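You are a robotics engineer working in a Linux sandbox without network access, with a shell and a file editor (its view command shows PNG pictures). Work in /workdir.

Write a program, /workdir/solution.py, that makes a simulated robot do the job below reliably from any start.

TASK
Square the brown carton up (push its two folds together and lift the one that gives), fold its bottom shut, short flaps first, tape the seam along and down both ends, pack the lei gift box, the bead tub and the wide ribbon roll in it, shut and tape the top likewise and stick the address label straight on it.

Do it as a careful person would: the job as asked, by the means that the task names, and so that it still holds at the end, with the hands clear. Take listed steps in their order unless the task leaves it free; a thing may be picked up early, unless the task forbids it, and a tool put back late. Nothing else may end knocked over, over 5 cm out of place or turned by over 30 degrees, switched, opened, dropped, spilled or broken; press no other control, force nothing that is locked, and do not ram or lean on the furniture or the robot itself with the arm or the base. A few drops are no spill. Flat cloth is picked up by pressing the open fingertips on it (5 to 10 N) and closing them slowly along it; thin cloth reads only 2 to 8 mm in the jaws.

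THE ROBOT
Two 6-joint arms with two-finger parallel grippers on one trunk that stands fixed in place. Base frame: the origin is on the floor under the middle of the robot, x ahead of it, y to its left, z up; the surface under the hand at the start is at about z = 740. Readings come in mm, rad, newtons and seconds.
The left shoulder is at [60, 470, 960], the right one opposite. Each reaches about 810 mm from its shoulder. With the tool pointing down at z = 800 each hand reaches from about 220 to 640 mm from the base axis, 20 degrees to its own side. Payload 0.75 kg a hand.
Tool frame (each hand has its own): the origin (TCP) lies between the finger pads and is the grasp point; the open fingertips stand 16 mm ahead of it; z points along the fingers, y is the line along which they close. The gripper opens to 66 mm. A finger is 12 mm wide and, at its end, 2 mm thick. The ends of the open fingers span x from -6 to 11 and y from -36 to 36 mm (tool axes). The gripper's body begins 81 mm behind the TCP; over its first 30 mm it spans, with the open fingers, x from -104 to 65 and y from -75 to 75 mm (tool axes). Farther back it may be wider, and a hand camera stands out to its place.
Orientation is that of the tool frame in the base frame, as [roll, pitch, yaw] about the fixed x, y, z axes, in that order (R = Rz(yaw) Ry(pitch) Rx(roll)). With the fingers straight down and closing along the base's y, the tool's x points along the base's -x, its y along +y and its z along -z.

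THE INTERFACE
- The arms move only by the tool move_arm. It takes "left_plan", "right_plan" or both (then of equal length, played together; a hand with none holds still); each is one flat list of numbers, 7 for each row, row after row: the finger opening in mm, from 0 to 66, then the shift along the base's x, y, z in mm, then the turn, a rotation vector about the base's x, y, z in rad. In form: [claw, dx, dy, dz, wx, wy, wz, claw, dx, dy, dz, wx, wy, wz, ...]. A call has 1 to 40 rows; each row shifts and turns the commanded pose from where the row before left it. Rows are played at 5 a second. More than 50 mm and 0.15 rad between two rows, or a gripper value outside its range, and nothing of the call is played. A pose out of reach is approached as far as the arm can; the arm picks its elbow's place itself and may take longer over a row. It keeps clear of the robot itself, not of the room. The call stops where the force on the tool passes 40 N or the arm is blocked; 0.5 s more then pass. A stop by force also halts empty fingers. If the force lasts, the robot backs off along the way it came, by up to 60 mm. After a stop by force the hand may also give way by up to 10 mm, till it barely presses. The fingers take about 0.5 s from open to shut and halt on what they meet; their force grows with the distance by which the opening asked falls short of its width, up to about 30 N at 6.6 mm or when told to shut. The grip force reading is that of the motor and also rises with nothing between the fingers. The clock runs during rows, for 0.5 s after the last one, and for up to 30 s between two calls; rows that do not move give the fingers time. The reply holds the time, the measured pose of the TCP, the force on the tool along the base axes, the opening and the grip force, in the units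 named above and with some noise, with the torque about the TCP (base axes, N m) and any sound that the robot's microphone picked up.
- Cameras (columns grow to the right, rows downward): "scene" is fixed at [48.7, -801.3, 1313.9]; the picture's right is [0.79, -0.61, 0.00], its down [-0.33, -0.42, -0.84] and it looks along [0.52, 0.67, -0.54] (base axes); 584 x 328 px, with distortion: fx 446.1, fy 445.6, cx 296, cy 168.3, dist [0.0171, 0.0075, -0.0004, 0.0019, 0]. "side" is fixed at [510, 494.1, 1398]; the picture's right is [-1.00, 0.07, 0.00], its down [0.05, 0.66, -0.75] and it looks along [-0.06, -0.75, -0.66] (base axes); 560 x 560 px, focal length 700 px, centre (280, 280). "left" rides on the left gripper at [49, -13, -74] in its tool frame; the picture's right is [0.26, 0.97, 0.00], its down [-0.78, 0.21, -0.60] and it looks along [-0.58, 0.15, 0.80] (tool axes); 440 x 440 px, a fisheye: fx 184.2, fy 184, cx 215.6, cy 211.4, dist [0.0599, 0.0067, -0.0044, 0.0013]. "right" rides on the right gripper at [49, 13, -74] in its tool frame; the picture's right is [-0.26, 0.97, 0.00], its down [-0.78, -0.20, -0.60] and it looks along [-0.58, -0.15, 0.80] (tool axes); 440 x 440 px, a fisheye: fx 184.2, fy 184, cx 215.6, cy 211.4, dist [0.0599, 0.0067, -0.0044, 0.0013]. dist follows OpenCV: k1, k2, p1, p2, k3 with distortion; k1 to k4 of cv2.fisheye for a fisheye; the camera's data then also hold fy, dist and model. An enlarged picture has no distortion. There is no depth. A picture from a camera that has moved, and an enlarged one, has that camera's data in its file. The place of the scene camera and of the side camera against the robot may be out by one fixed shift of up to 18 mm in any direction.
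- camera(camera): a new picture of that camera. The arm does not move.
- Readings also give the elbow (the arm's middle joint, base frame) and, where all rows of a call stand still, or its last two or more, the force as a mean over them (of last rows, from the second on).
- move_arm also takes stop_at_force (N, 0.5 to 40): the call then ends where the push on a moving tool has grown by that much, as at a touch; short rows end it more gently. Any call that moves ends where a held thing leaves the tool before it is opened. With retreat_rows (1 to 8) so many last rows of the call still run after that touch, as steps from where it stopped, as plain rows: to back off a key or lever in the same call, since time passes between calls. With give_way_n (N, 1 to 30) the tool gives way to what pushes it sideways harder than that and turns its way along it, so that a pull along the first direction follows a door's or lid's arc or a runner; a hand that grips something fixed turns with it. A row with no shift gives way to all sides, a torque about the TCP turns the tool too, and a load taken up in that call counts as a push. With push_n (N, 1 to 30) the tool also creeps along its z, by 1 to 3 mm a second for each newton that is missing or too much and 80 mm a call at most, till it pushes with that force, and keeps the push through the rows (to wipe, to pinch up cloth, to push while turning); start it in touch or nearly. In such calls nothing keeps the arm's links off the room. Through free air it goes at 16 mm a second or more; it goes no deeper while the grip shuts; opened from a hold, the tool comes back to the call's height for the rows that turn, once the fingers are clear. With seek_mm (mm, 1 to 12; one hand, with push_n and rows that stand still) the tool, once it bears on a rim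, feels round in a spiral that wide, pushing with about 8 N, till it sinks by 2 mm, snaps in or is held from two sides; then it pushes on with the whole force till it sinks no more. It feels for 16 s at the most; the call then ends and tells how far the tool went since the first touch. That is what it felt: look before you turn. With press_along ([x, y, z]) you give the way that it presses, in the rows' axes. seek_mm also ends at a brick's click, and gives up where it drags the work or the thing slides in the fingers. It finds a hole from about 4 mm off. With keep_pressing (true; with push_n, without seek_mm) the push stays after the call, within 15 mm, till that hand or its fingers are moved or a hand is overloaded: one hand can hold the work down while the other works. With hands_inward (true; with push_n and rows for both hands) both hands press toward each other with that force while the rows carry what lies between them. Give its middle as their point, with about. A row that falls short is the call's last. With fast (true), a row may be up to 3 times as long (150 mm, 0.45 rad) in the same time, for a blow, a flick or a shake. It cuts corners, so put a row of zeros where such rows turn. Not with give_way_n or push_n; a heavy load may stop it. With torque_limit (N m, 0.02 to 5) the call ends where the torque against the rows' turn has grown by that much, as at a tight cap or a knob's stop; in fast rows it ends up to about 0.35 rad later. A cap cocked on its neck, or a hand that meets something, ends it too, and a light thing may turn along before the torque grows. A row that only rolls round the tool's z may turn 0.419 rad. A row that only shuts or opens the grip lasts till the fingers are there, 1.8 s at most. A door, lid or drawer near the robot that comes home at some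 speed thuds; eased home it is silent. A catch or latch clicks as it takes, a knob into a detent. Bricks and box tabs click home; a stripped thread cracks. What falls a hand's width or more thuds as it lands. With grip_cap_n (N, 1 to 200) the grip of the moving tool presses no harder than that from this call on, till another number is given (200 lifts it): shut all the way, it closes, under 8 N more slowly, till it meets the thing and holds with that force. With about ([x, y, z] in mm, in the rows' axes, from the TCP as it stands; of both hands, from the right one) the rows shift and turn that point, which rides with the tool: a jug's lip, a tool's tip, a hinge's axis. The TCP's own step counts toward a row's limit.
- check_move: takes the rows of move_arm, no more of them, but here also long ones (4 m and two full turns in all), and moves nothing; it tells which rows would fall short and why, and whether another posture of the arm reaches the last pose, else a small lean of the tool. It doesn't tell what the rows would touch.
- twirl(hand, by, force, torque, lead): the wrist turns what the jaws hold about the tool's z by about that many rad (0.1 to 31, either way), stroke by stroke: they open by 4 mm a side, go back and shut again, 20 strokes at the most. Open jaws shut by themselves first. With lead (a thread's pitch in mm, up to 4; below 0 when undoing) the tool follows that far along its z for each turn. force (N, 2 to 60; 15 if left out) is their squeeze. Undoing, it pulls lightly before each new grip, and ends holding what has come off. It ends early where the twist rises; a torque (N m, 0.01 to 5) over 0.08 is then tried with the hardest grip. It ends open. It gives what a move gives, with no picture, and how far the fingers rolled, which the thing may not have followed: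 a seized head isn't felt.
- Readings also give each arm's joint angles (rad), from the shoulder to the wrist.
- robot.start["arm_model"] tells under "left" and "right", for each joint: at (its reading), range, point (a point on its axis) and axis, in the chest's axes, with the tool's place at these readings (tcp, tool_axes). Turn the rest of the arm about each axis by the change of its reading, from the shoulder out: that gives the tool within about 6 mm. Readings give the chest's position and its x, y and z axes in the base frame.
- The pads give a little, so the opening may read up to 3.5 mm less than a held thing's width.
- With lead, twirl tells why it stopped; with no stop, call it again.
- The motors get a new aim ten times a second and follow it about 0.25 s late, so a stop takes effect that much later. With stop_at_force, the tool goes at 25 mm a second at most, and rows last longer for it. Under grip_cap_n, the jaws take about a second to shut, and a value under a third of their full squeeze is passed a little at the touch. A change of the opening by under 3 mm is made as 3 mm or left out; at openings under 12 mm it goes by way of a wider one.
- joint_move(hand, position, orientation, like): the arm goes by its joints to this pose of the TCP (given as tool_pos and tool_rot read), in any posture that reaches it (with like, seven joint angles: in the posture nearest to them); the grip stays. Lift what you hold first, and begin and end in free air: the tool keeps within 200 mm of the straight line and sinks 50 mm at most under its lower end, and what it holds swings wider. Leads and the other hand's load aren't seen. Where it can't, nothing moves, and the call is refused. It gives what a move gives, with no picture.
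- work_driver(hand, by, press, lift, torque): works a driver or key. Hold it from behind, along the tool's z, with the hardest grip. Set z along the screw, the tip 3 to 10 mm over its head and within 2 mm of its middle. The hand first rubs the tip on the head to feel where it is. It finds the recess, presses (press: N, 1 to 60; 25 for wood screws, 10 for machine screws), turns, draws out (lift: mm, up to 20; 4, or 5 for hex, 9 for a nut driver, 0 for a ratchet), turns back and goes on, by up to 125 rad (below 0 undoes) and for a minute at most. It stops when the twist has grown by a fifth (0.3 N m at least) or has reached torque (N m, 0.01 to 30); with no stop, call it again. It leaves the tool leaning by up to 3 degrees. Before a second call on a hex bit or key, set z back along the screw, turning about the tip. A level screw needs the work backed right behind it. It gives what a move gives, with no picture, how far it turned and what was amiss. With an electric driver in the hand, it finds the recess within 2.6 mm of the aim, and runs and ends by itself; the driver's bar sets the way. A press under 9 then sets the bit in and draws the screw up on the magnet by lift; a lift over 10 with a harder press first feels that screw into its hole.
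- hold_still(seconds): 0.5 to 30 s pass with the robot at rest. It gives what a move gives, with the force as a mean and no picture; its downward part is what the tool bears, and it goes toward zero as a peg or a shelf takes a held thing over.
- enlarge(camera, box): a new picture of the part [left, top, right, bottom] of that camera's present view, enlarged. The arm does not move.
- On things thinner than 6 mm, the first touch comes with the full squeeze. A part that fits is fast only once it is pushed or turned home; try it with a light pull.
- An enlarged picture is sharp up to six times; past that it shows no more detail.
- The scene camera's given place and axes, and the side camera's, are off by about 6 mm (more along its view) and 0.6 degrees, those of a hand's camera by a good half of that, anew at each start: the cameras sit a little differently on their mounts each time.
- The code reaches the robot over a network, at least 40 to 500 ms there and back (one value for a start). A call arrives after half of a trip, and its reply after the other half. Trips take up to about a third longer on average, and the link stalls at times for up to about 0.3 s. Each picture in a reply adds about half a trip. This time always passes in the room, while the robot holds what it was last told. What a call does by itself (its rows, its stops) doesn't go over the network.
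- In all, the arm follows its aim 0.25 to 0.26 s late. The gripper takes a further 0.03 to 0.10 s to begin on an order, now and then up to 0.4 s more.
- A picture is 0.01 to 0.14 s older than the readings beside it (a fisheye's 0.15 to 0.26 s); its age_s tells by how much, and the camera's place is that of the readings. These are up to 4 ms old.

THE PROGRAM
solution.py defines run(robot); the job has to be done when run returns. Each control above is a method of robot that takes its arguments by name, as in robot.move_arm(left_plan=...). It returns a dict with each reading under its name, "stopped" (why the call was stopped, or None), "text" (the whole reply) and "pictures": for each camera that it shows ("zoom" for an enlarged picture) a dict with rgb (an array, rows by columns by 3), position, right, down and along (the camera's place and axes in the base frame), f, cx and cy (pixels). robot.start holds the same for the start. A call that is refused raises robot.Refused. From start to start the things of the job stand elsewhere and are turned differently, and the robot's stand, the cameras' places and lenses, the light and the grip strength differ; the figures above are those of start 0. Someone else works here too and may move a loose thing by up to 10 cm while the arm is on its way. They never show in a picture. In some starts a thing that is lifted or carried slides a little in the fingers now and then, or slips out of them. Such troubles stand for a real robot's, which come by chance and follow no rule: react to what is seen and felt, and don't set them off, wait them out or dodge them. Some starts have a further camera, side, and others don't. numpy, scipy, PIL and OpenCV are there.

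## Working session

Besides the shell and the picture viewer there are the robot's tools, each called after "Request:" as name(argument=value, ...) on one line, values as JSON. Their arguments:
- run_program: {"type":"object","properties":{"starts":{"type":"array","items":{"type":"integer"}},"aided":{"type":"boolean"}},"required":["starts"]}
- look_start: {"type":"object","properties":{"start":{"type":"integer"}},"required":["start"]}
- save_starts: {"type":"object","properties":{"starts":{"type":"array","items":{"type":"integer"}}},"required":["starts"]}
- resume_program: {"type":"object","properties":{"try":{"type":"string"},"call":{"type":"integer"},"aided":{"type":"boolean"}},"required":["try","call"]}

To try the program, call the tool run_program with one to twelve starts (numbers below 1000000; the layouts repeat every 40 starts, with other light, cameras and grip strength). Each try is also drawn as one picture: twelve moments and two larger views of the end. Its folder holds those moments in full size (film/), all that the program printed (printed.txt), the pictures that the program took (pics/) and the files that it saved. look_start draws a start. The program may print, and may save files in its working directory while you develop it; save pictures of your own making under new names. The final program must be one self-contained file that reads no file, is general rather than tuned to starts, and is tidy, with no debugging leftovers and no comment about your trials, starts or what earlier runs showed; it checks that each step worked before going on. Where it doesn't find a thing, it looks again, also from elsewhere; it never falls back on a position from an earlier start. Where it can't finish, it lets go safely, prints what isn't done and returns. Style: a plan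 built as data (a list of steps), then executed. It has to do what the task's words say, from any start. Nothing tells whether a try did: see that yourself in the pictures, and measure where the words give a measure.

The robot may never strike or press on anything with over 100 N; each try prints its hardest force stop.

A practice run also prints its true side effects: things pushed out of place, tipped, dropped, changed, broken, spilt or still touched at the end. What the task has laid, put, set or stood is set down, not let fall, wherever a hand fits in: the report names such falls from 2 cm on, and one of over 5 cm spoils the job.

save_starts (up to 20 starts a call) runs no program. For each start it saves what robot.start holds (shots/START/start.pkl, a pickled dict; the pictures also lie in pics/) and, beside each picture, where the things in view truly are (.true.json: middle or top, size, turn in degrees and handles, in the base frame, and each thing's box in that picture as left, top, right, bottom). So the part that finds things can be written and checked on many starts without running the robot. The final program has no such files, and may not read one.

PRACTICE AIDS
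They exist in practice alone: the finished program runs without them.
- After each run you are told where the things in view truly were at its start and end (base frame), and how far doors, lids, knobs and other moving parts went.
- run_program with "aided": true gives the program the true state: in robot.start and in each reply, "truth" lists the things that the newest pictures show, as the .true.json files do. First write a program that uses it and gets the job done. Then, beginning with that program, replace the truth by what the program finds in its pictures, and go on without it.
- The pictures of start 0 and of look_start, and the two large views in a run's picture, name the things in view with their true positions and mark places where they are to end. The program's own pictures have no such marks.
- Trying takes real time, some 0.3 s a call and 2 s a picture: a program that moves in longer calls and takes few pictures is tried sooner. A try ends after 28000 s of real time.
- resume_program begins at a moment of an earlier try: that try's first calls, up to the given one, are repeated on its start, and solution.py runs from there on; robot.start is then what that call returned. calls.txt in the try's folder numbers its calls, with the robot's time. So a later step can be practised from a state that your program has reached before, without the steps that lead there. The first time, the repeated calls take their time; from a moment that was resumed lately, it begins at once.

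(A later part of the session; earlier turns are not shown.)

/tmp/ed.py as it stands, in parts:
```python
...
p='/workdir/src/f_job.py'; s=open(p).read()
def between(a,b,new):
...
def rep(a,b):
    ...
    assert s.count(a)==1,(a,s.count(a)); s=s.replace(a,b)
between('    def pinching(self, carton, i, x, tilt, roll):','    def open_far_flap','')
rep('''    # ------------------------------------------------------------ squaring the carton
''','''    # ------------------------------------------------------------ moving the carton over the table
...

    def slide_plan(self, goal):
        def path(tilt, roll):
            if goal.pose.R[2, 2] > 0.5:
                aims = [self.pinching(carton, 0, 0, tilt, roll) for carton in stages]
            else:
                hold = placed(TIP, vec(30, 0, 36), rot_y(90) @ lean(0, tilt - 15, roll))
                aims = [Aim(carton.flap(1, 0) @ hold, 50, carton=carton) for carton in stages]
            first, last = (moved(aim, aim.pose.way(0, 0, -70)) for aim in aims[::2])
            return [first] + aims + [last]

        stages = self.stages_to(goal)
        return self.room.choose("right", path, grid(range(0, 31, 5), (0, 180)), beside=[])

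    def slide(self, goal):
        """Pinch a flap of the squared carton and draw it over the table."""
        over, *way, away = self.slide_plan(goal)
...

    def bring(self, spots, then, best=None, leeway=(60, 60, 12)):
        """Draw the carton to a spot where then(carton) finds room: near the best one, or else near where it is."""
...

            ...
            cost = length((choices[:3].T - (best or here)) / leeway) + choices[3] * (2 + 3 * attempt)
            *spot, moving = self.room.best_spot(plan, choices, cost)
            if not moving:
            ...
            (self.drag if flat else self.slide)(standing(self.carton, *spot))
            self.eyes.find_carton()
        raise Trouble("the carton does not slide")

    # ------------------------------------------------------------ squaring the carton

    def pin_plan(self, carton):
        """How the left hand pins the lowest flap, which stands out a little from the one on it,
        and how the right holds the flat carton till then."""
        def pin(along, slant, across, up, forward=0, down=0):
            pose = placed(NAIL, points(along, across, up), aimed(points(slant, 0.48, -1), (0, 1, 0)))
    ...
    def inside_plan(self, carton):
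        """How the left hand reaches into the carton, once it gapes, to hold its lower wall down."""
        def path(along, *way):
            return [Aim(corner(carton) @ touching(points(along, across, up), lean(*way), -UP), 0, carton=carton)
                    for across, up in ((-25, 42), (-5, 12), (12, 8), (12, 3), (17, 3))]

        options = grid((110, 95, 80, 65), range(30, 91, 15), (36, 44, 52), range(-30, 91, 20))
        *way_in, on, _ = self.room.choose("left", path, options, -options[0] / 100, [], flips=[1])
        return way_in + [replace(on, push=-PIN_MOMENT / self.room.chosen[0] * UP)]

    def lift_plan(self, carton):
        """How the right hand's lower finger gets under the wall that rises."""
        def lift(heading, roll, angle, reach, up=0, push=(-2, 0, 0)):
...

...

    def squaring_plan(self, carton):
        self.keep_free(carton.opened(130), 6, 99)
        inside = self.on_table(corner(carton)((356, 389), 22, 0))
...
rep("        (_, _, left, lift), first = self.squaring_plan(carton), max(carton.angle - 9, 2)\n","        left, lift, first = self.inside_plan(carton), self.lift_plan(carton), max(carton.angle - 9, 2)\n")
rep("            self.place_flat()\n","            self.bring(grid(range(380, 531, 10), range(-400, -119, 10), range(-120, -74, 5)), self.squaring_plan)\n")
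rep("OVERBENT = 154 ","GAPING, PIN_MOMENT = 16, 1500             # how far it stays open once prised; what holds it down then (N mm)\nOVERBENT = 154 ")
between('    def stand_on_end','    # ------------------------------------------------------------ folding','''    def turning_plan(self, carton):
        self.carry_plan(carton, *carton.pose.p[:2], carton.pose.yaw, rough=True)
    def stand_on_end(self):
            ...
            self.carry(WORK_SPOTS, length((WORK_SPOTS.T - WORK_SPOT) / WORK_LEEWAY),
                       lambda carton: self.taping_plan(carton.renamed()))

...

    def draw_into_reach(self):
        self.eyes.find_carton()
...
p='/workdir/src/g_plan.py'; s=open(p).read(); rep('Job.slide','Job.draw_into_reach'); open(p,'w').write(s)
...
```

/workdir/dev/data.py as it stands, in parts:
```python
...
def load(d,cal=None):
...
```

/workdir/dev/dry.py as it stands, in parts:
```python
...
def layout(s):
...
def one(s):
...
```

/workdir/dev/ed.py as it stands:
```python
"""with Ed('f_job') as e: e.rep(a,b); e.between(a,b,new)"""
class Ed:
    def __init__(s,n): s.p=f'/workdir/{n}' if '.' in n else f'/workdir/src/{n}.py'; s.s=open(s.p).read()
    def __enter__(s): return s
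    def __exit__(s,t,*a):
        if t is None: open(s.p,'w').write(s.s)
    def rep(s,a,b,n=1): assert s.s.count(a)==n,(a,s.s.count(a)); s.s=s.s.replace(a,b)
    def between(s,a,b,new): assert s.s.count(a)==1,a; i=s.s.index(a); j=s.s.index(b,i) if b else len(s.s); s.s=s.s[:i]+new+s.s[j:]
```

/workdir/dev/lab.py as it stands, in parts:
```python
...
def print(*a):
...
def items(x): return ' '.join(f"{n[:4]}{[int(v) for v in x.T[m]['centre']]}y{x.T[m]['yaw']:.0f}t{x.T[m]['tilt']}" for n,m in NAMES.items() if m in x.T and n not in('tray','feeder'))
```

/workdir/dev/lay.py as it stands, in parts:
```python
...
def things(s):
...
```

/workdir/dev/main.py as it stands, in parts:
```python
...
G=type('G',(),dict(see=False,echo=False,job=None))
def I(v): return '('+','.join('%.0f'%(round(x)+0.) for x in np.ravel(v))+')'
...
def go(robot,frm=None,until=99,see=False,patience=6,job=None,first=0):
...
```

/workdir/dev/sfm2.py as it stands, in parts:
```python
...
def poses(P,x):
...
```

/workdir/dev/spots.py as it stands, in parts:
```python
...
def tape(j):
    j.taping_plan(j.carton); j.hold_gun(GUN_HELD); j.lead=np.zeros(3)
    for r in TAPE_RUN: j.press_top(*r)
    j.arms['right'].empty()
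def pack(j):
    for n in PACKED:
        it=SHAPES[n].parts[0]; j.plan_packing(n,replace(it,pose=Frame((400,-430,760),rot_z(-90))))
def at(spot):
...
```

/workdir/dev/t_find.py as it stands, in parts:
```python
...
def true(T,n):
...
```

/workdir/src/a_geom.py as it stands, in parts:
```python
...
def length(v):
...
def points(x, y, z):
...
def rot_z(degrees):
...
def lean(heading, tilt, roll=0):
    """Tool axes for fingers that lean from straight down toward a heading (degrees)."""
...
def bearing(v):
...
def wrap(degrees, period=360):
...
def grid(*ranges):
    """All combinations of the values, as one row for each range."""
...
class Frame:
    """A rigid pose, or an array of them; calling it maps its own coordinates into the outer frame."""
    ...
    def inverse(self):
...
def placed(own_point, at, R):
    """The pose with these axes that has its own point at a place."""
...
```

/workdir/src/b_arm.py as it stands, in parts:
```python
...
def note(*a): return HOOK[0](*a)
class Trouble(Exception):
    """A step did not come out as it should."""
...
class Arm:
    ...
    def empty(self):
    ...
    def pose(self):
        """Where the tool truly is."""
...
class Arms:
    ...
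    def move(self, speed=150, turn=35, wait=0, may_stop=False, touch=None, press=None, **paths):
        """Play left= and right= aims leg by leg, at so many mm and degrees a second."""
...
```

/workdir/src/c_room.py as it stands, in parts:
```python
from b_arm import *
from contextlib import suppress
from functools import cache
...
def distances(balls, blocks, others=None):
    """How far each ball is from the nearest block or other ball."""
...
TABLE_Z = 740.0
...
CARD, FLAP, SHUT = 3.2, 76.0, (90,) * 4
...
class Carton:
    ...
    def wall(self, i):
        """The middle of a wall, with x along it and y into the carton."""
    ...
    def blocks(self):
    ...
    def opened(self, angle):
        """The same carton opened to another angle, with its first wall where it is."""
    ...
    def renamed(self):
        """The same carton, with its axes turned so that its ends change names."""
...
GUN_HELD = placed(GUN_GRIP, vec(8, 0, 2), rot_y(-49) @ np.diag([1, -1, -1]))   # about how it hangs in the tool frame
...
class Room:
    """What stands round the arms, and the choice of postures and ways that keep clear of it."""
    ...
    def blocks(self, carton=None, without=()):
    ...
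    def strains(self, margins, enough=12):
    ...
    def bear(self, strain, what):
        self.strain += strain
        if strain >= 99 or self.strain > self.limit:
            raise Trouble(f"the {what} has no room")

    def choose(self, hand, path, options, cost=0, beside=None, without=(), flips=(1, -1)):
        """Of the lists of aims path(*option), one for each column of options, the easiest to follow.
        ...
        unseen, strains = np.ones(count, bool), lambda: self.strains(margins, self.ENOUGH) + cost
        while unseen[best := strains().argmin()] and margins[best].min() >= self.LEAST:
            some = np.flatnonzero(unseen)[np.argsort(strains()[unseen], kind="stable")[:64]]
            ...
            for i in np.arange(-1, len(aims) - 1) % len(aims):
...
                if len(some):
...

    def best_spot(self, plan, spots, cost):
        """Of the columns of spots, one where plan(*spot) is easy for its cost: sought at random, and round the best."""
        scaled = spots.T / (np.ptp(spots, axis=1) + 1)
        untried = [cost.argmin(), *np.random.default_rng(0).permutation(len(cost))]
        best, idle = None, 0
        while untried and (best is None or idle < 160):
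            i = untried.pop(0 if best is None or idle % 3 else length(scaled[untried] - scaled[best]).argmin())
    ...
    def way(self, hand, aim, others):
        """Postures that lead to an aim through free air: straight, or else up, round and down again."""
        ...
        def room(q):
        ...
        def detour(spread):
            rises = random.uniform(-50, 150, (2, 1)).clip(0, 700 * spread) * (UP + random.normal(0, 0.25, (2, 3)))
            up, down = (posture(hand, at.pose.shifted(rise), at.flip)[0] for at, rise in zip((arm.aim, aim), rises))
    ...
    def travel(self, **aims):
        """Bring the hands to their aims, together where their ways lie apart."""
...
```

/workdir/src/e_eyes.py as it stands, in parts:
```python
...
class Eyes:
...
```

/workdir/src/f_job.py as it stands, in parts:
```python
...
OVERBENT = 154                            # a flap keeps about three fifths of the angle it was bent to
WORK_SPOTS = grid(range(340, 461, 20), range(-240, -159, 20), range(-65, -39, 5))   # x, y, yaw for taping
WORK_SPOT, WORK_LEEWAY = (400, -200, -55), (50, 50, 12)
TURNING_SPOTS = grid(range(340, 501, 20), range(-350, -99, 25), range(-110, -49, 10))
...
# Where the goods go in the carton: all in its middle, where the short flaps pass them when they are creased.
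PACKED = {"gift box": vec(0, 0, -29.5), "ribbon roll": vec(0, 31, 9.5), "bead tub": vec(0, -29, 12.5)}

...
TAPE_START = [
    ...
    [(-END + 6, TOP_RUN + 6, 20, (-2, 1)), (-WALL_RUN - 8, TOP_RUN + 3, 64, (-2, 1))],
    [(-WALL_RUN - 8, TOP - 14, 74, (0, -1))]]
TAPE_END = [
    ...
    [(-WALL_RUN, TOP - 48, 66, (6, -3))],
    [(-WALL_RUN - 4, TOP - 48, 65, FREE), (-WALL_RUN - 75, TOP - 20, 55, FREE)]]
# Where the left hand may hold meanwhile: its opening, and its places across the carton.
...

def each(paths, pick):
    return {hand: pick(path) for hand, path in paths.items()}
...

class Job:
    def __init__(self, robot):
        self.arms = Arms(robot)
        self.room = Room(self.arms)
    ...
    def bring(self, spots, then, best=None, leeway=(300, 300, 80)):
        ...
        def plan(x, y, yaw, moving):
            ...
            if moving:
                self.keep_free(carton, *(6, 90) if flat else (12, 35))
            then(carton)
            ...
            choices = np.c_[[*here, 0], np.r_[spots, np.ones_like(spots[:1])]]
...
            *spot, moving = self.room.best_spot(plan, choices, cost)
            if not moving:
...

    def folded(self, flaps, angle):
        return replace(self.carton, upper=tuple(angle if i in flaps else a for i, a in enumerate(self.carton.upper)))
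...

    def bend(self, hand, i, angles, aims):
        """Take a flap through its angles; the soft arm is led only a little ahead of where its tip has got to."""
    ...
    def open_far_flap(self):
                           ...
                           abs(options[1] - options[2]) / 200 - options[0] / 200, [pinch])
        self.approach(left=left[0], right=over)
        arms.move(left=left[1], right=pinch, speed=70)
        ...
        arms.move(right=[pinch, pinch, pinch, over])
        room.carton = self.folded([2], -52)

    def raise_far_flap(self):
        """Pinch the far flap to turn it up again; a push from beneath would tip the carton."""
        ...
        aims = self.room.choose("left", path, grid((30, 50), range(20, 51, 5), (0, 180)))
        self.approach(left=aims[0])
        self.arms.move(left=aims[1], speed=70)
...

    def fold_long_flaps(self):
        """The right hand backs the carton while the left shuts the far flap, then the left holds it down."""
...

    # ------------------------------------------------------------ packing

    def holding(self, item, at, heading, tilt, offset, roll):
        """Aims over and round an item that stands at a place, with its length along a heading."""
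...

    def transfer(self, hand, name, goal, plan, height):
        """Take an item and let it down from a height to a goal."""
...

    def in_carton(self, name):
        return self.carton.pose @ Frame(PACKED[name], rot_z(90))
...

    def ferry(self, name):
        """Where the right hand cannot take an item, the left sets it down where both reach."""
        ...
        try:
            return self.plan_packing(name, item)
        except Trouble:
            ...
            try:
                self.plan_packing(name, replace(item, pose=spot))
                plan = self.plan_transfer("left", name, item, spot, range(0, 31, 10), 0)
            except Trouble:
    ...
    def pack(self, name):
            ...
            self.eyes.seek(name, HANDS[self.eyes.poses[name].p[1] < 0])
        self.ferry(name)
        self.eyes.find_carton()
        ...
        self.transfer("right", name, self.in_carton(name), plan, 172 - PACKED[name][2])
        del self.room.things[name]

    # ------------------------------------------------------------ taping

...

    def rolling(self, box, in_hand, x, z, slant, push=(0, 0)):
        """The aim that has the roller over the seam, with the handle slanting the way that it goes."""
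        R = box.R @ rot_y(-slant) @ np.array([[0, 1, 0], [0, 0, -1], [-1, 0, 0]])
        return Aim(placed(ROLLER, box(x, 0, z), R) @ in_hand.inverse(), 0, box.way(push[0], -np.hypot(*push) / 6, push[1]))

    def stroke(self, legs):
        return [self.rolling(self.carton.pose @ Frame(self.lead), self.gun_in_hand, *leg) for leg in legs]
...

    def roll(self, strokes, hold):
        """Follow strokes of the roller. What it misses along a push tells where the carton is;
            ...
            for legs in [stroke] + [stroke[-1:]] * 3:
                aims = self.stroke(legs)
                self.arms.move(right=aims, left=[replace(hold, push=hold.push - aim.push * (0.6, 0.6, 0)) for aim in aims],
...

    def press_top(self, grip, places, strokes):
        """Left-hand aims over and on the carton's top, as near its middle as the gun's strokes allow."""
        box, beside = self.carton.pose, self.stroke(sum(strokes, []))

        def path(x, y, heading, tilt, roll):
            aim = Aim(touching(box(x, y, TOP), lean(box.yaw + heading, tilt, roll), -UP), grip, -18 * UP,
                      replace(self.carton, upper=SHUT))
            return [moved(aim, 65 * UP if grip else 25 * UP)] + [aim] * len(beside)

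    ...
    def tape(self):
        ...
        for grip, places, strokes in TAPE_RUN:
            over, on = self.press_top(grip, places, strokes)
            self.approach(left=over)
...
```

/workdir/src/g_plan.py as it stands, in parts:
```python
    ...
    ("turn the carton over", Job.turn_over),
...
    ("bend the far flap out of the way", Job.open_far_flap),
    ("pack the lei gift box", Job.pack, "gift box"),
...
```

```bash
cd /workdir && PYTHONPATH=dev python3 - <<'E'
from ed import *
with Ed('f_job') as e:
    e.rep('*(6, 90) if flat','*(0, 90) if flat'); e.rep('carton.opened(130), 6, 99','carton.opened(130), 0, 99')
    e.rep('range(380, 531, 10), range(-400, -119, 10)','range(380, 521, 5), range(-360, -119, 10)'); e.rep('range(-120, -74, 5)','range(-118, -81, 4)')
    e.between('        def path(along, *way):','    def lift_plan','''        def path(along, *way):
            aims = [Aim(corner(carton) @ touching(points(along, across, up), lean(*way), -UP), 0, carton=carton)
                    for across, up in ((-12, 125), (-8, 12), (12, 7), (12, 3), (15, 3))]
            return aims + [replace(aims[3], carton=carton.opened(angle)) for angle in range(30, 131, 20)]

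        options = grid((110, 95, 80, 65), range(50, 91, 10), (44, 48, 52), range(-30, 91, 20))
        *way_in, on = self.room.choose("left", path, options, -options[0] / 30, [], flips=[1])[:4]
        return way_in + [replace(on, push=-PIN_MOMENT / self.room.chosen[0] * UP)]

''')
    e.between('    def pinching(self','    def slide(self','''    def slide_plan(self, goal):
        def path(reach, *hold):
            first, *_, last = aims = [pinching(carton, i, *hold, reach) for carton in stages]
            return [backed(first, 65)] + aims + [backed(last, 65)]

        stages = self.stages_to(goal)
        if goal.pose.R[2, 2] < 0.5:
            i, options = 1, grid((44, 50, 56), (-40, -20, 0), range(40, 61, 5), (0, 180))
        elif goal.upper[0] > 25:
            i, options = 2, grid((48, 56), (-85, -92), range(-75, -44, 10), (0, 180))
        else:
            i, options = 0, grid(32, 0, range(0, 26, 5), (0, 180))
        return self.room.choose("right", path, options, options[0] / 20, [])

''')
    e.rep('''def each(paths''','''def backed(aim, distance):
    return moved(aim, aim.pose.way(0, 0, -distance))


def each(paths''')
    e.rep('''

class Job:''','''

def folded(carton, flaps, angle):
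    return replace(carton, upper=tuple(angle if i in flaps else old for i, old in enumerate(carton.upper)))


def pinching(carton, i, x, tilt, roll, reach=32):
    """The aim that has the open fingers round a flap."""
    return Aim(carton.flap(i) @ placed(TIP, points(x, 0, reach), lean(180, tilt, roll)), 40, carton=carton)


def on_flap(carton, i, stages, grip, place, heading, last_heading, tilt, last_tilt, roll):
    """Aims on a flap's outer face, or with forces below zero on its inner one.

    Each stage gives the flap's angle, the distance from its crease, the force and the gap.
    """
    aims, side = [], np.sign(sum(stage[2] for stage in stages))
    for angle, reach, force, gap in stages:
        flap, part = carton.flap(i, angle), np.clip(abs(angle) / 60 - 0.5, 0, 1)
        R = lean(bearing(side * carton.wall(i).R[:, 1]) + heading + part * (last_heading - heading),
                 tilt + part * (last_tilt - tilt), roll)
        at = flap(0, -side * (CARD / 2 + gap), reach) + carton.pose.way(place, 0, 0)
        aims.append(Aim(touching(at, R, side * flap.R[:, 1], grip), grip, force * flap.R[:, 1], folded(carton, [i], angle)))
    return aims


class Job:''')
    e.rep('''        raise Trouble("the carton does not slide")
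''','''        raise Trouble("the carton does not slide")

    def ready(self, plan):
        """Look at the standing carton, see to it that it is where a plan works, and give that plan."""
        self.eyes.find_carton()
        self.bring(WORK_SPOTS, plan, WORK_SPOT, WORK_LEEWAY)
        return plan(self.carton)
''')
    e.between('    def draw_into_reach','    # ------------------------------------------------------------ folding','')
    e.rep('lambda carton: self.taping_plan(carton.renamed())','lambda carton: self.short_flaps_plan(carton.renamed())')
    e.between('    def folded(self','    def bend(','''    def short_flaps_plan(self, carton):
        """How the hands push the short flaps in together, their level pads keeping the limp tube square,
        and how each then straddles an end wall and pinches its flap so far down that it springs back to level."""
        def straddling(i, tilt, roll):
            R, aims = lean(bearing(carton.wall(i).R[:, 1]), tilt, roll), []
            for angle, grip, force in ((23, 66, 0), (55, 66, 0), (80, 66, 3), (105, 66, 5), (128, 56, 5), (OVERBENT, 25, 3)):
                at = carton.flap(i, angle)(0, -CARD / 2, 43)
                aims.append(Aim(placed(points(TIP[0], np.sign(roll) * grip / 2, TIP[2]), at, R), grip, -force * UP,
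                                folded(carton, [i], angle + 6)))
            return aims

        stages = [(0, 52, 0, 18), (0, 52, 0, 0)] + [(a, 52, min(4, a / 8), 0) for a in np.linspace(14, 82, 6)]
        options, choose = grid(0, 0, 0, (92, 86, 80, 74), (80, 72, 64), (0, 180)), self.room.choose
        return [{hand: choose(hand, partial(on_flap, carton, i, stages, 56), options, abs(options[3] - 86) / 60, [])
                 for hand, i in SHORT_FLAP.items()},
                {hand: choose(hand, partial(straddling, i), grid((24, 27, 30), (-90, 90)), 0, [])
                 for hand, i in SHORT_FLAP.items()}]

    def fold_short_flaps(self):
        for step, (speed, rows, rest) in enumerate([(45, 15, 48), (35, 30, 92)]):
            paths = self.ready(self.short_flaps_plan)[step]
            if min(self.carton.upper[1::2]) > rest - 12:
                continue
            self.approach(**each(paths, lambda path: path[0]))
            self.arms.move(**each(paths, lambda path: path[1:]), speed=speed, wait=rows)
            note("see")
            self.arms.move(**each(paths, lambda path: [moved(aim, 0) for aim in path[-2::-1]]), speed=60)
            self.room.carton = folded(self.carton, (1, 3), rest)

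''')
    e.between('    def open_far_flap','        self.approach(left=left[0], right=over)','''    def opening_plan(self, carton):
        def path(*option):
            aim = pinching(carton, 0, *option)
            return [moved(aim, 70 * UP), aim]

        over, pinch = self.room.choose("right", path, grid(-10, (15, 20, 25), (0, 180)), 0, [])
        angles = np.linspace(0, -88, 12)
        stages = [(0, 100, 0, 14), (0, 60, 0, 14)] + [(a, 60, -6, 0) for a in angles]
        options = grid((-50, -35, -20), range(-90, -14, 15), range(-90, -14, 15), (20, 30, 40, 50), (20, 30, GRIPPING),
                       range(0, 360, 30))
        return over, pinch, angles, self.room.choose("left", partial(on_flap, carton, 2, stages, 0), options,
                                                     abs(options[1] - options[2]) / 200 - options[0] / 200, [pinch])

    def open_far_flap(self):
        """Bend the far flap out, so that a hand fits into the carton."""
        room, arms, (over, pinch, angles, left) = self.room, self.arms, self.ready(self.opening_plan)
''')
    e.rep('self.folded([2], -52)','folded(self.carton, [2], -52)')
    e.between('    def raise_far_flap','        self.approach(left=aims[0])','''    def raising_plan(self, carton):
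        def path(*option):
            aims = [pinching(folded(carton, [2], angle), 2, *option) for angle in np.linspace(carton.upper[2], 30, 6)]
            first, last = (moved(aim, aim.carton.flap(2).way(20, 0, 64)) for aim in (aims[0], aims[-2]))
            return [first] + aims + [last]

        return self.room.choose("left", path, grid((30, 50), range(20, 51, 5), (0, 180)), 0, [])

    def raise_far_flap(self):
        """Pinch the far flap to turn it up again; a push from beneath would tip the carton."""
        aims = self.ready(self.raising_plan)
        self.park("right")
''')
    e.between('    def fold_long_flaps','    # ------------------------------------------------------------ packing','''    def long_flaps_plan(self, carton):
        choose, options = self.room.choose, grid(-45, 0, 0, range(30, 80, 10), 0, 0)
        backing = choose("right", partial(on_flap, carton, 0, [(0, -6, 0, 18), (0, -6, 1, 0)], 60), options, options[3] / 50, [])
        angles = np.linspace(carton.upper[2], 90, 12)
        far = [(angles[0], 50, 0, 18)] + [(a, 50 + max(0, 6 - abs(a - 40) / 7), 5.5, 0) for a in angles] + [(90, 50, 18, 0)]
        options = grid(-45, range(0, 76, 15), (45, 60, 75), range(30, 61, 10), (30, 35, GRIPPING), range(0, 360, 20))
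        left = choose("left", partial(on_flap, carton, 2, far, 0), options, (options[1] + options[4]) / 300, backing[1:])
        near = [(0, 20, 0, 12), (0, 66, 0, 12), (0, 66, 1, 0)] + [(a, 66 - a / 5, 3.5, 0) for a in range(15, 91, 15)]
        options = grid((-40, -20, 0, 20), 0, 0, range(20, 80, 10), range(0, 70, 10), 0)
        return backing, angles, left, choose("right", partial(on_flap, left[-1].carton, 0, near, 60), options,
                                             options[0] / 200, left[-1:], flips=[backing[0].flip])

    def fold_long_flaps(self):
        """The right hand backs the carton while the left shuts the far flap, then the left holds it down."""
        arms, (backing, angles, left, right) = self.arms, self.ready(self.long_flaps_plan)
        self.approach(left=left[0], right=backing[0])
        arms.move(left=moved(left[1], 0), right=backing[1], speed=45)
        self.bend("left", 2, angles, left[1:])
        arms.move(left=left[-2:], right=moved(backing[1], 0), speed=45)
        note("see")
        arms.move(right=backing[0], speed=45)
        arms.move(right=right, left=[replace(left[-1], push=left[-1].push - aim.push * (1, 1, 0)) for aim in right],
                  speed=45)
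        arms.rest(5)
        note("see")
        self.let_go(left=moved(left[-1], self.carton.pose.way(-20, 5, 55)),
                    right=moved(right[-1], self.carton.pose.way(0, -15, 60)))
        self.room.carton = folded(self.carton, (0, 2), 52)

''')
    e.between('    def holding(','    def transfer(','''    def holding(self, item, at, heading, tilt, offset, roll, carton=None):
        """Aims over and round an item that stands at a place, with its length along a heading."""
        grasp = placed(vec(2, 0, 6), points(offset, 0, item.size[2] / 2 - 12), lean(0, tilt, roll))
        aim = Aim(Frame(at, rot_z(heading)) @ grasp, 66, carton=carton)
        return [moved(aim, 60 * UP), aim]

    def transfer_plan(self, hand, name, item, goal, tilts, offsets, carton=None):
        """The heading, tilt, offset and roll with which a hand can take an item and set it at a goal."""
        def path(heading, *hold):
            return (self.holding(item, item.pose.p, heading, *hold, carton)
                    + self.holding(item, goal.p, goal.yaw, *hold, carton))

        options = grid(item.pose.yaw + np.arange(0, 360, 15 if item.round else 180), tilts, offsets, (0, 180))
        self.room.choose(hand, path, options, abs(options[1]) / 200 + abs(options[2]) / 100, [], (name,), [1])
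        return self.room.chosen

''')
    e.between('    def in_carton','    def ferry','''    def packing_plan(self, name, item, carton):
        return self.transfer_plan("right", name, item, carton.pose @ PACKED[name], range(-24, 17, 4),
                                  0 if item.round else (0, 10, 20), carton)

''')
    e.rep('return self.plan_packing(name, item)','return self.packing_plan(name, item, self.carton)')
    e.rep('self.plan_packing(name, replace(item, pose=spot))','self.packing_plan(name, replace(item, pose=spot), self.carton)')
    e.rep('self.plan_transfer("left"','self.transfer_plan("left"')
    e.between('        self.ferry(name)','        del self.room.things[name]\n\n','''        self.eyes.find_carton()
        self.ferry(name)
        plan = self.packing_plan(name, self.room.things[name][0], self.carton)
        self.park("left")
        self.transfer("right", name, self.carton.pose @ PACKED[name], plan, 172 - PACKED[name].p[2])
''')
    e.rep('PACKED = {"gift box": vec(0, 0, -29.5), "ribbon roll": vec(0, 31, 9.5), "bead tub": vec(0, -29, 12.5)}','''PACKED = {"gift box": Frame((0, 0, -29.5), rot_z(90)), "ribbon roll": Frame((0, 31, 9.5), rot_z(90)),
          "bead tub": Frame((0, -29, 12.5), rot_z(90))}''')
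    e.rep('TOP - 14, 74','TOP - 14, 70',2); e.rep('TOP - 20, 55, FREE','TOP - 20, 32, FREE')
    e.between('    def stroke(self','    def roll(self','''    def stroke(self, carton, legs):
        return [self.rolling(carton.pose @ Frame(self.lead), *leg) for leg in legs]

    def taping_plan(self, carton):
        self.gun_in_hand, self.lead = GUN_HELD, np.zeros(3)
        aims = self.stroke(carton, [legs[-1] for legs in TAPE_START + TAPE_TOP + TAPE_END])
        self.room.choose("right", lambda _: aims, grid(0), 0, [], ("carton", "gun"), [1])
        for part in TAPE_RUN[:2]:
            self.press_top(carton, *part)
        if carton.lower != SHUT:
            self.turning_plan(replace(carton, upper=SHUT))

''')
    e.rep('def rolling(self, box, in_hand, x,','def rolling(self, box, x,'); e.rep('R) @ in_hand.inverse(), 0, box.way(','R) @ self.gun_in_hand.inverse(), 0,\n                   box.way(')
    e.rep('self.stroke(legs)','self.stroke(self.carton, legs)'); e.rep('def press_top(self, grip','def press_top(self, carton, grip')
    e.rep('self.carton.pose, self.stroke(sum(','carton.pose, self.stroke(carton, sum('); e.rep('replace(self.carton, upper=SHUT))\n            return','replace(carton, upper=SHUT))\n            return')
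    e.rep('''        self.eyes.find_carton()
        self.take_gun()
        self.lead = np.zeros(3)
        self.room.travel(right=self.stroke([(WALL_RUN + 40,''','''        self.ready(self.taping_plan)
        self.take_gun()
        self.room.travel(right=self.stroke(self.carton, [(WALL_RUN + 25,''')
    e.rep('self.press_top(grip, places','self.press_top(self.carton, grip, places')
    e.rep('grid(range(340, 461, 20), range(-240, -159, 20), range(-65, -39, 5))','grid(range(340, 441, 10), range(-240, -139, 10), range(-68, -40, 3))')
    e.rep('(400, -200, -55), (50, 50, 12)','(390, -190, -53), (40, 40, 8)')
with Ed('g_plan') as e: e.rep('    ("draw it into reach", Job.draw_into_reach),\n','')
with Ed('dev/spots.py') as e:
    e.rep('j.taping_plan(j.carton); j.hold_gun(GUN_HELD); j.lead=np.zeros(3)\n    for r in TAPE_RUN: j.press_top(*r)','j.hold_gun(GUN_HELD); j.turning_plan=lambda c:(j.arms["right"].empty(),Job.turning_plan(j,c)); j.taping_plan(j.carton)')
    e.rep('j.plan_packing(n,replace(it,pose=Frame((400,-430,760),rot_z(-90))))','j.packing_plan(n,replace(it,pose=Frame((400,-430,760),rot_z(-90))),j.carton)')
    e.rep('REC=[]','REC=[]; Job.bring=lambda *a:0; Room.allow=lambda *a:0')
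E
cat > dry.sh <<'E'
#!/bin/bash
python3 dev/dry.py "$@" | sed 's/pin -*0.0 -2.0 5 5.0 3.0; //;s/bend [^;]*; //g;s/roll [^;]*; //g;s/spot bring ([^)]*,0) [^;]*; //g' | if [ -z "$TIGHT" ]; then sed 's/tight [^;]*; //g'; else cat; fi | cut -c1-2500
E
chmod +x dry.sh; time ./dry.sh 13 20 10 4 39 6
```

```text
#### 13
[1] [2] spot bring (435,-260,-67,1) s0.0 1s; spot bring (415,-280,-110,1) s7.1 7s; [3] spot bring (440,-225,-90,1) s1.5 4s; spot carry (410,-170,-68) s1.9 17s; [4] spot bring (400,-180,-56,1) s1.9 6s; [5] [6] spot bring (400,-200,-56,1) s2.8 13s; [7] spot carry (380,-250,-70) s3.1 5s; spot carry (400,-250,-70) s1.7 3s; [8] spot bring (400,-190,-53,1) s0.8 44s; [9] TROUBLE there is no free place to pass the gift box on ['pack:636', 'ferry:630']; ABORT; 
#### 20
[1] [2] spot bring (450,-150,-98,1) s1.3 19s; [3] spot bring (420,-100,-80,1) s0.3 7s; spot carry (390,-150,-65) s1.3 24s; [4] spot bring (380,-180,-56,1) s1.6 11s; [5] [6] spot bring (360,-200,-56,1) s1.8 21s; [7] spot carry (340,-175,-90) s1.3 9s; spot carry (340,-175,-90) s1.0 5s; [8] spot bring (390,-190,-53,1) s0.7 49s; [9] [10] [11] [12] [13] [14] [15] [16] [17] [18] END t1334 00:36; 
#### 10
[1] [2] spot bring (430,-230,-106,1) s5.8 18s; [3] spot bring (400,-150,-80,1) s1.4 7s; spot carry (400,-160,-59) s1.8 17s; [4] spot bring (390,-190,-53,1) s1.8 8s; [5] [6] spot bring (360,-200,-56,1) s1.8 27s; [7] spot carry (380,-175,-70) s1.7 6s; spot carry (380,-175,-70) s1.3 4s; [8] spot bring (390,-190,-53,1) s0.7 46s; [9] [10] [11] [12] [13] [14] [15] [16] [17] [18] END t1358 00:38; 
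#### 4
[1] [2] spot bring (435,-190,-106,1) s4.7 23s; [3] spot bring (400,-150,-80,1) s0.5 9s; spot carry (410,-150,-65) s1.4 17s; [4] spot bring (390,-190,-53,1) s1.8 8s; [5] [6] spot bring (360,-200,-56,1) s1.5 20s; [7] spot carry (380,-200,-70) s1.5 6s; spot carry (380,-200,-70) s1.1 4s; [8] spot bring (390,-190,-53,1) s0.7 49s; [9] [10] [11] [12] [13] [14] [15] [16] [17] [18] END t1329 00:39; 
#### 39
[1] [2] [3] spot bring (400,-200,-90,1) s2.9 6s; noway right (258,-315,861) (64,-12,159,103,-34,-47) {'robot': (14, 60), 'arm': (14, 60)}; noway right (283,-293,1039) (38,-33,129,0,54,0) {}; TROUBLE the right arm finds no free way ['stand_on_end:411', 'bring:236', 'find_carton:286', 'look_at:107', 'travel:265', 'way:84', 'way:254']; ABORT; 
#### 6
[1] [2] spot bring (450,-230,-106,1) s3.7 19s; [3] spot bring (460,-175,-70,1) s0.6 6s; spot carry (410,-160,-62) s2.1 17s; [4] spot bring (390,-190,-53,1) s1.6 7s; [5] [6] spot bring (360,-200,-56,1) s1.4 19s; [7] spot carry (380,-275,-70) s3.6 6s; spot carry (380,-275,-70) s2.4 4s; [8] spot bring (390,-190,-53,1) s0.7 48s; [9] TROUBLE there is no free place to pass the gift box on ['pack:636', 'ferry:630']; ABORT; 
real	7m45.683s
user	13m23.202s
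sys	0m11.165s
```

```bash
cd /workdir && PYTHONPATH=dev python3 - <<'E'
from ed import *
with Ed('c_room') as e:
    e.rep('and margins[best].min() >= self.LEAST:','and strains()[best] < (worst := strains()[~unseen].min(initial=spare)):')
    e.rep('some = some[margins[some].min(1) >= self.LEAST]','some = some[strains()[some] < worst]')
    e.rep('        while unseen[best','        spare = min(99, self.limit - self.strain)\n        while unseen[best')
    e.rep('if strain >= 99 or self.strain > self.limit','if strain >= 99 or self.strain >= self.limit')
    e.rep('def best_spot(self, plan, spots, cost):','def best_spot(self, plan, spots, cost, patience=45):'); e.rep('idle < 160','idle < patience')
    e.rep('[cost.argmin(), *np.random.default_rng(0).permutation(len(cost))]','list(np.argsort(cost.argsort().argsort() * np.random.default_rng(0).random(len(cost)) ** 2))')
    e.rep('random.uniform(-50, 150, (2, 1))','random.uniform(-50, 220, (2, 1))')
with Ed('f_job') as e:
    e.rep('            cost = length((choices[:3].T - (best or here)) / leeway) + choices[3] * (0.6 + attempt)\n','            cost = choices[3] * (length((choices[:3].T - (best or here)) / leeway) + (0.6 if flat else 2) + attempt)\n')
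    e.rep('best_spot(plan, choices, cost)','best_spot(plan, choices, cost, 150 if flat else 45)')
    e.rep('(40, 40, 8)','(80, 80, 16)'); e.rep('range(-240, -139, 10), range(-68, -40, 3)','range(-320, -139, 10), range(-74, -40, 3)')
    e.between('    def ready(','    # ------------------------------------------------------------ squaring','''    def ready(self, *plans):
        """Look at the standing carton, see to it that it is where some plans work, and give the first of them."""
        self.eyes.find_carton()
        self.bring(WORK_SPOTS, lambda carton: [plan(carton) for plan in plans[::-1]], WORK_SPOT, WORK_LEEWAY)
        return plans[0](self.carton)

''')
    e.rep('self.ready(self.long_flaps_plan)','self.ready(self.long_flaps_plan, self.taping_plan)')
    e.between('    def ferry(','        self.park("left")\n        self.transfer("right"','''    def passing_plan(self, name, carton):
        """Where the right hand cannot take an item: the spot where the left sets it down for it, and how."""
        room, item = self.room, self.room.things[name][0]
        with room.trying():
            self.packing_plan(name, item, carton)
            return None
        x, y, yaw = grid(range(280, 461, 20), range(-120, 101, 20), -60 if item.round else range(-180, -29, 15))
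        spots = Frame(points(x, y, TABLE_Z + item.size[2] / 2), rot_z(yaw))
        reach = (item.size[0] - item.size[1]) / 2
        balls = np.stack([np.c_[spots(along, 0, 0), np.full(len(x), 30)] for along in (-reach, 0, reach)])
        free = np.minimum(distances(balls, room.blocks(carton, (name, "table"))), self.on_table(balls[..., :3]) - 30).min(0)
        far = np.max([length(spots.p - shoulder) for shoulder in SHOULDER.values()], 0)
        merit = np.minimum(free, 60) - far - abs(yaw + 90) / 3
        for i in [i for i in np.argsort(-merit) if free[i] > 14 and far[i] < 660][:30:2]:
            with room.trying():
                spot = Frame(spots.p[i], spots.R[i])
                self.packing_plan(name, replace(item, pose=spot), carton)
                return spot, self.transfer_plan("left", name, item, spot, range(0, 31, 10), 0, carton)
        raise Trouble(f"there is no free place to pass the {name} on")

    def pack(self, name):
        if name not in self.room.things:
            self.eyes.seek(name, HANDS[int(self.eyes.poses[name].p[1] < 0)])
        if passing := self.ready(partial(self.passing_plan, name)):
            self.park("right")
            self.transfer("left", name, *passing, 60)
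        plan = self.packing_plan(name, self.room.things[name][0], self.carton)
''')
with Ed('c_room') as e:
    e.rep('import suppress','import contextmanager, suppress')
    e.rep('    def choose(','''    @contextmanager
    def trying(self):
        """Try a part of a plan that has alternatives."""
        before = self.strain
        try:
            yield
        except Trouble:
            self.strain = before

    def choose(''')
E
time ./dry.sh 13 39 6 0 11 30
```

```text
#### 13
[1] [2] spot bring (455,-250,-67,1) s0.0 1s; spot bring (415,-290,-110,1) s7.1 5s; [3] spot bring (460,-250,-80,1) s1.7 1s; spot carry (400,-150,-68) s1.9 6s; [4] [5] spot bring (400,-200,-56,1) s3.5 8s; [6] [7] spot carry (380,-250,-70) s3.1 2s; spot carry (400,-250,-70) s1.7 1s; [8] spot bring (400,-180,-53,1) s0.7 28s; [9] spot bring (440,-240,-56,1) s1.6 3s; [10] [11] [12] spot bring (400,-180,-56,1) s1.2 2s; [13] [14] [15] [16] TROUBLE the left arm has no room ['stick_label:817', 'choose:68', 'choose:212', 'bear:165'] [46.4 -5.7  3.1 99. ]; ABORT; 
#### 39
[1] [2] noway left (296,-126,880) (-75,40,79,63,26,-50) {'carton': (0, 7)}; noway left (339,-58,1078) (-62,31,47,0,72,0) {}; TROUBLE the left arm finds no free way ['square:355', 'find_carton:286', 'look_at:107', 'travel:275', 'way:84', 'way:264']; ABORT; 
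#### 6
[1] [2] spot bring (450,-230,-106,1) s3.7 9s; [3] spot bring (460,-175,-70,1) s0.6 1s; spot carry (400,-160,-68) s1.6 5s; [4] [5] spot bring (360,-200,-56,1) s1.8 8s; [6] [7] spot carry (380,-275,-70) s3.6 3s; spot carry (380,-275,-70) s2.4 1s; [8] spot bring (390,-190,-53,1) s0.7 34s; [9] spot bring (430,-260,-53,1) s1.5 9s; [10] [11] [12] spot bring (390,-190,-53,1) s1.2 2s; [13] [14] [15] [16] [17] [18] END t1318 00:44; 
#### 0
[1] [2] spot bring (445,-270,-106,1) s0.0 0s; [3] spot bring (460,-225,-70,1) s0.8 2s; spot carry (400,-160,-68) s1.6 6s; [4] [5] spot bring (360,-200,-56,1) s2.0 10s; [6] [7] spot carry (380,-250,-70) s3.5 2s; spot carry (380,-250,-80) s2.3 2s; [8] spot bring (390,-190,-53,1) s0.7 35s; [9] spot bring (400,-240,-53,1) s1.6 4s; [10] [11] [12] spot bring (390,-190,-53,1) s1.3 2s; [13] [14] [15] [16] [17] [18] END t1332 00:45; 
#### 11
[1] [2] spot bring (455,-270,-105,1) s0.0 1s; [3] spot bring (460,-250,-70,1) s0.8 2s; spot carry (390,-190,-71) s2.0 6s; [4] [5] spot bring (390,-210,-59,1) s4.2 12s; [6] [7] spot carry (380,-275,-70) s5.8 5s; spot carry (380,-275,-70) s4.0 1s; [8] spot bring (390,-200,-53,1) s0.9 23s; [9] [10] [11] [12] [13] [14] [15] [16] TROUBLE the left arm has no room ['stick_label:817', 'choose:68', 'choose:212', 'bear:165'] [-55.6 -12.7 -19.8  99. ]; ABORT; 
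#### 30
[1] [2] spot bring (460,-210,-98,1) s3.0 8s; [3] spot carry (420,-170,-74) s2.5 8s; [4] [5] spot bring (400,-200,-56,1) s3.6 8s; [6] [7] spot carry (380,-250,-70) s3.3 2s; spot carry (380,-250,-80) s1.9 2s; [8] spot bring (400,-170,-56,1) s0.7 23s; [9] spot bring (400,-260,-59,1) s1.6 2s; [10] [11] [12] spot bring (400,-180,-56,1) s1.3 2s; [13] [14] BAD right (56,0,147,-115,16,133) (53,-1,145,-85,12,101) ['attempt:34', 'fold_long_flaps:539']; [15] [16] TROUBLE the left arm has no room ['stick_label:817', 'choose:68', 'choose:212', 'bear:165'] [29.1 -6.1 -1.9 99. ]; ABORT; 
real	3m53.262s
user	6m36.342s
sys	0m8.382s
```

```bash
cd /workdir && cat > /tmp/t.py <<'E'
import sys; sys.path.insert(0,'/workdir/dev')
from dry import *
import json
j,r=layout(20); G.spot=True; j.room.things={k:j.room.things[k] for k in('robot','table')}; j.room.carton=None
for h in HANDS: j.arms[h].offset*=0
def pin(label,turn,tilt,roll): return Aim(label@placed(TIP,vec(14-57,0,0),lean(turn,tilt,roll)),26)
o=[]
for s in range(40):
    T={}
    for f in glob.glob(f'/workdir/shots/{s}/pics/*.true.json'):
        d=json.load(open(f)); T.update({t['name']:t for t in (d if isinstance(d,list) else d['things'])})
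    t=T['address label']; L=Frame(t['centre'],rot_z(wrap(t['yaw'],90))); x=f'{s}:'+I([*L.p[:2],L.yaw])
    for h in HANDS:
        opt=grid(range(-50,51,5),(58,64),(90,-90))
        try: a=j.room.choose(h,lambda *o:[moved(pin(L,*o),L.way(*d)) for d in((-45,0,8),(0,0,0),(-110,0,50))],opt,abs(opt[0])/5+abs(opt[1]-64)/6,[]); x+=h[0]+I(j.room.chosen[:2])+'+-'[int(a[0].flip<0)]
        except Trouble: pass
    o.append(x)
print('; '.join(o))
E
python3 /tmp/t.py
cat > solution.py <<'E'
import sys; sys.path.insert(0,'/workdir/dev'); import main
def run(robot): main.go(robot, see=True, until=4, patience=1)
E
```

```text
0:(539,20,0)l(0,64)+r(0,64)+; 1:(549,123,5)l(0,64)+r(20,64)-; 2:(539,120,0)l(0,64)+r(25,64)-; 3:(605,178,17)l(0,64)+; 4:(526,146,13)l(0,64)+r(15,64)-; 5:(596,155,16)l(0,64)+; 6:(549,78,-5)l(0,64)+r(15,64)-; 7:(551,183,-17)l(0,64)+; 8:(503,145,1)l(0,64)+r(25,64)-; 9:(508,86,18)l(0,64)+r(0,64)+; 10:(524,61,-14)l(0,64)+r(20,64)+; 11:(528,13,30)l(-20,64)+r(0,64)+; 12:(634,91,4)l(0,64)+; 13:(562,-22,-8)l(0,64)+r(0,64)+; 14:(584,51,-8)l(0,64)+r(15,64)-; 15:(589,95,10)l(0,64)+r(10,64)-; 16:(626,151,-9)l(0,64)+; 17:(539,120,0)l(0,64)+r(25,64)-; 18:(572,158,18)l(0,64)+; 19:(546,106,37)l(-10,64)+r(0,64)+; 20:(502,163,4)l(0,64)+r(30,64)-; 21:(570,138,-14)l(0,64)+; 22:(560,62,20)l(0,64)+r(0,64)+; 23:(514,70,13)l(0,64)+r(0,64)+; 24:(569,97,20)l(0,64)+r(0,64)-; 25:(546,100,2)l(0,64)+r(15,64)-; 26:(552,188,-7)l(0,64)+; 27:(531,171,28)l(0,64)+r(10,64)-; 28:(546,129,31)l(0,64)+r(0,64)-; 29:(520,204,7)l(0,64)+; 30:(611,129,23)l(0,64)+; 31:(555,121,19)l(0,64)+r(0,64)-; 32:(555,154,-10)l(0,64)+; 33:(537,118,1)l(0,64)+r(20,64)-; 34:(549,131,-22)l(0,64)+; 35:(554,129,19)l(0,64)+r(5,64)-; 36:(577,149,-11)l(0,64)+; 37:(535,173,20)l(0,64)+r(20,64)-; 38:(546,133,20)l(0,64)+r(5,64)-; 39:(489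,20,0)l(0,64)+r(0,64)+
```

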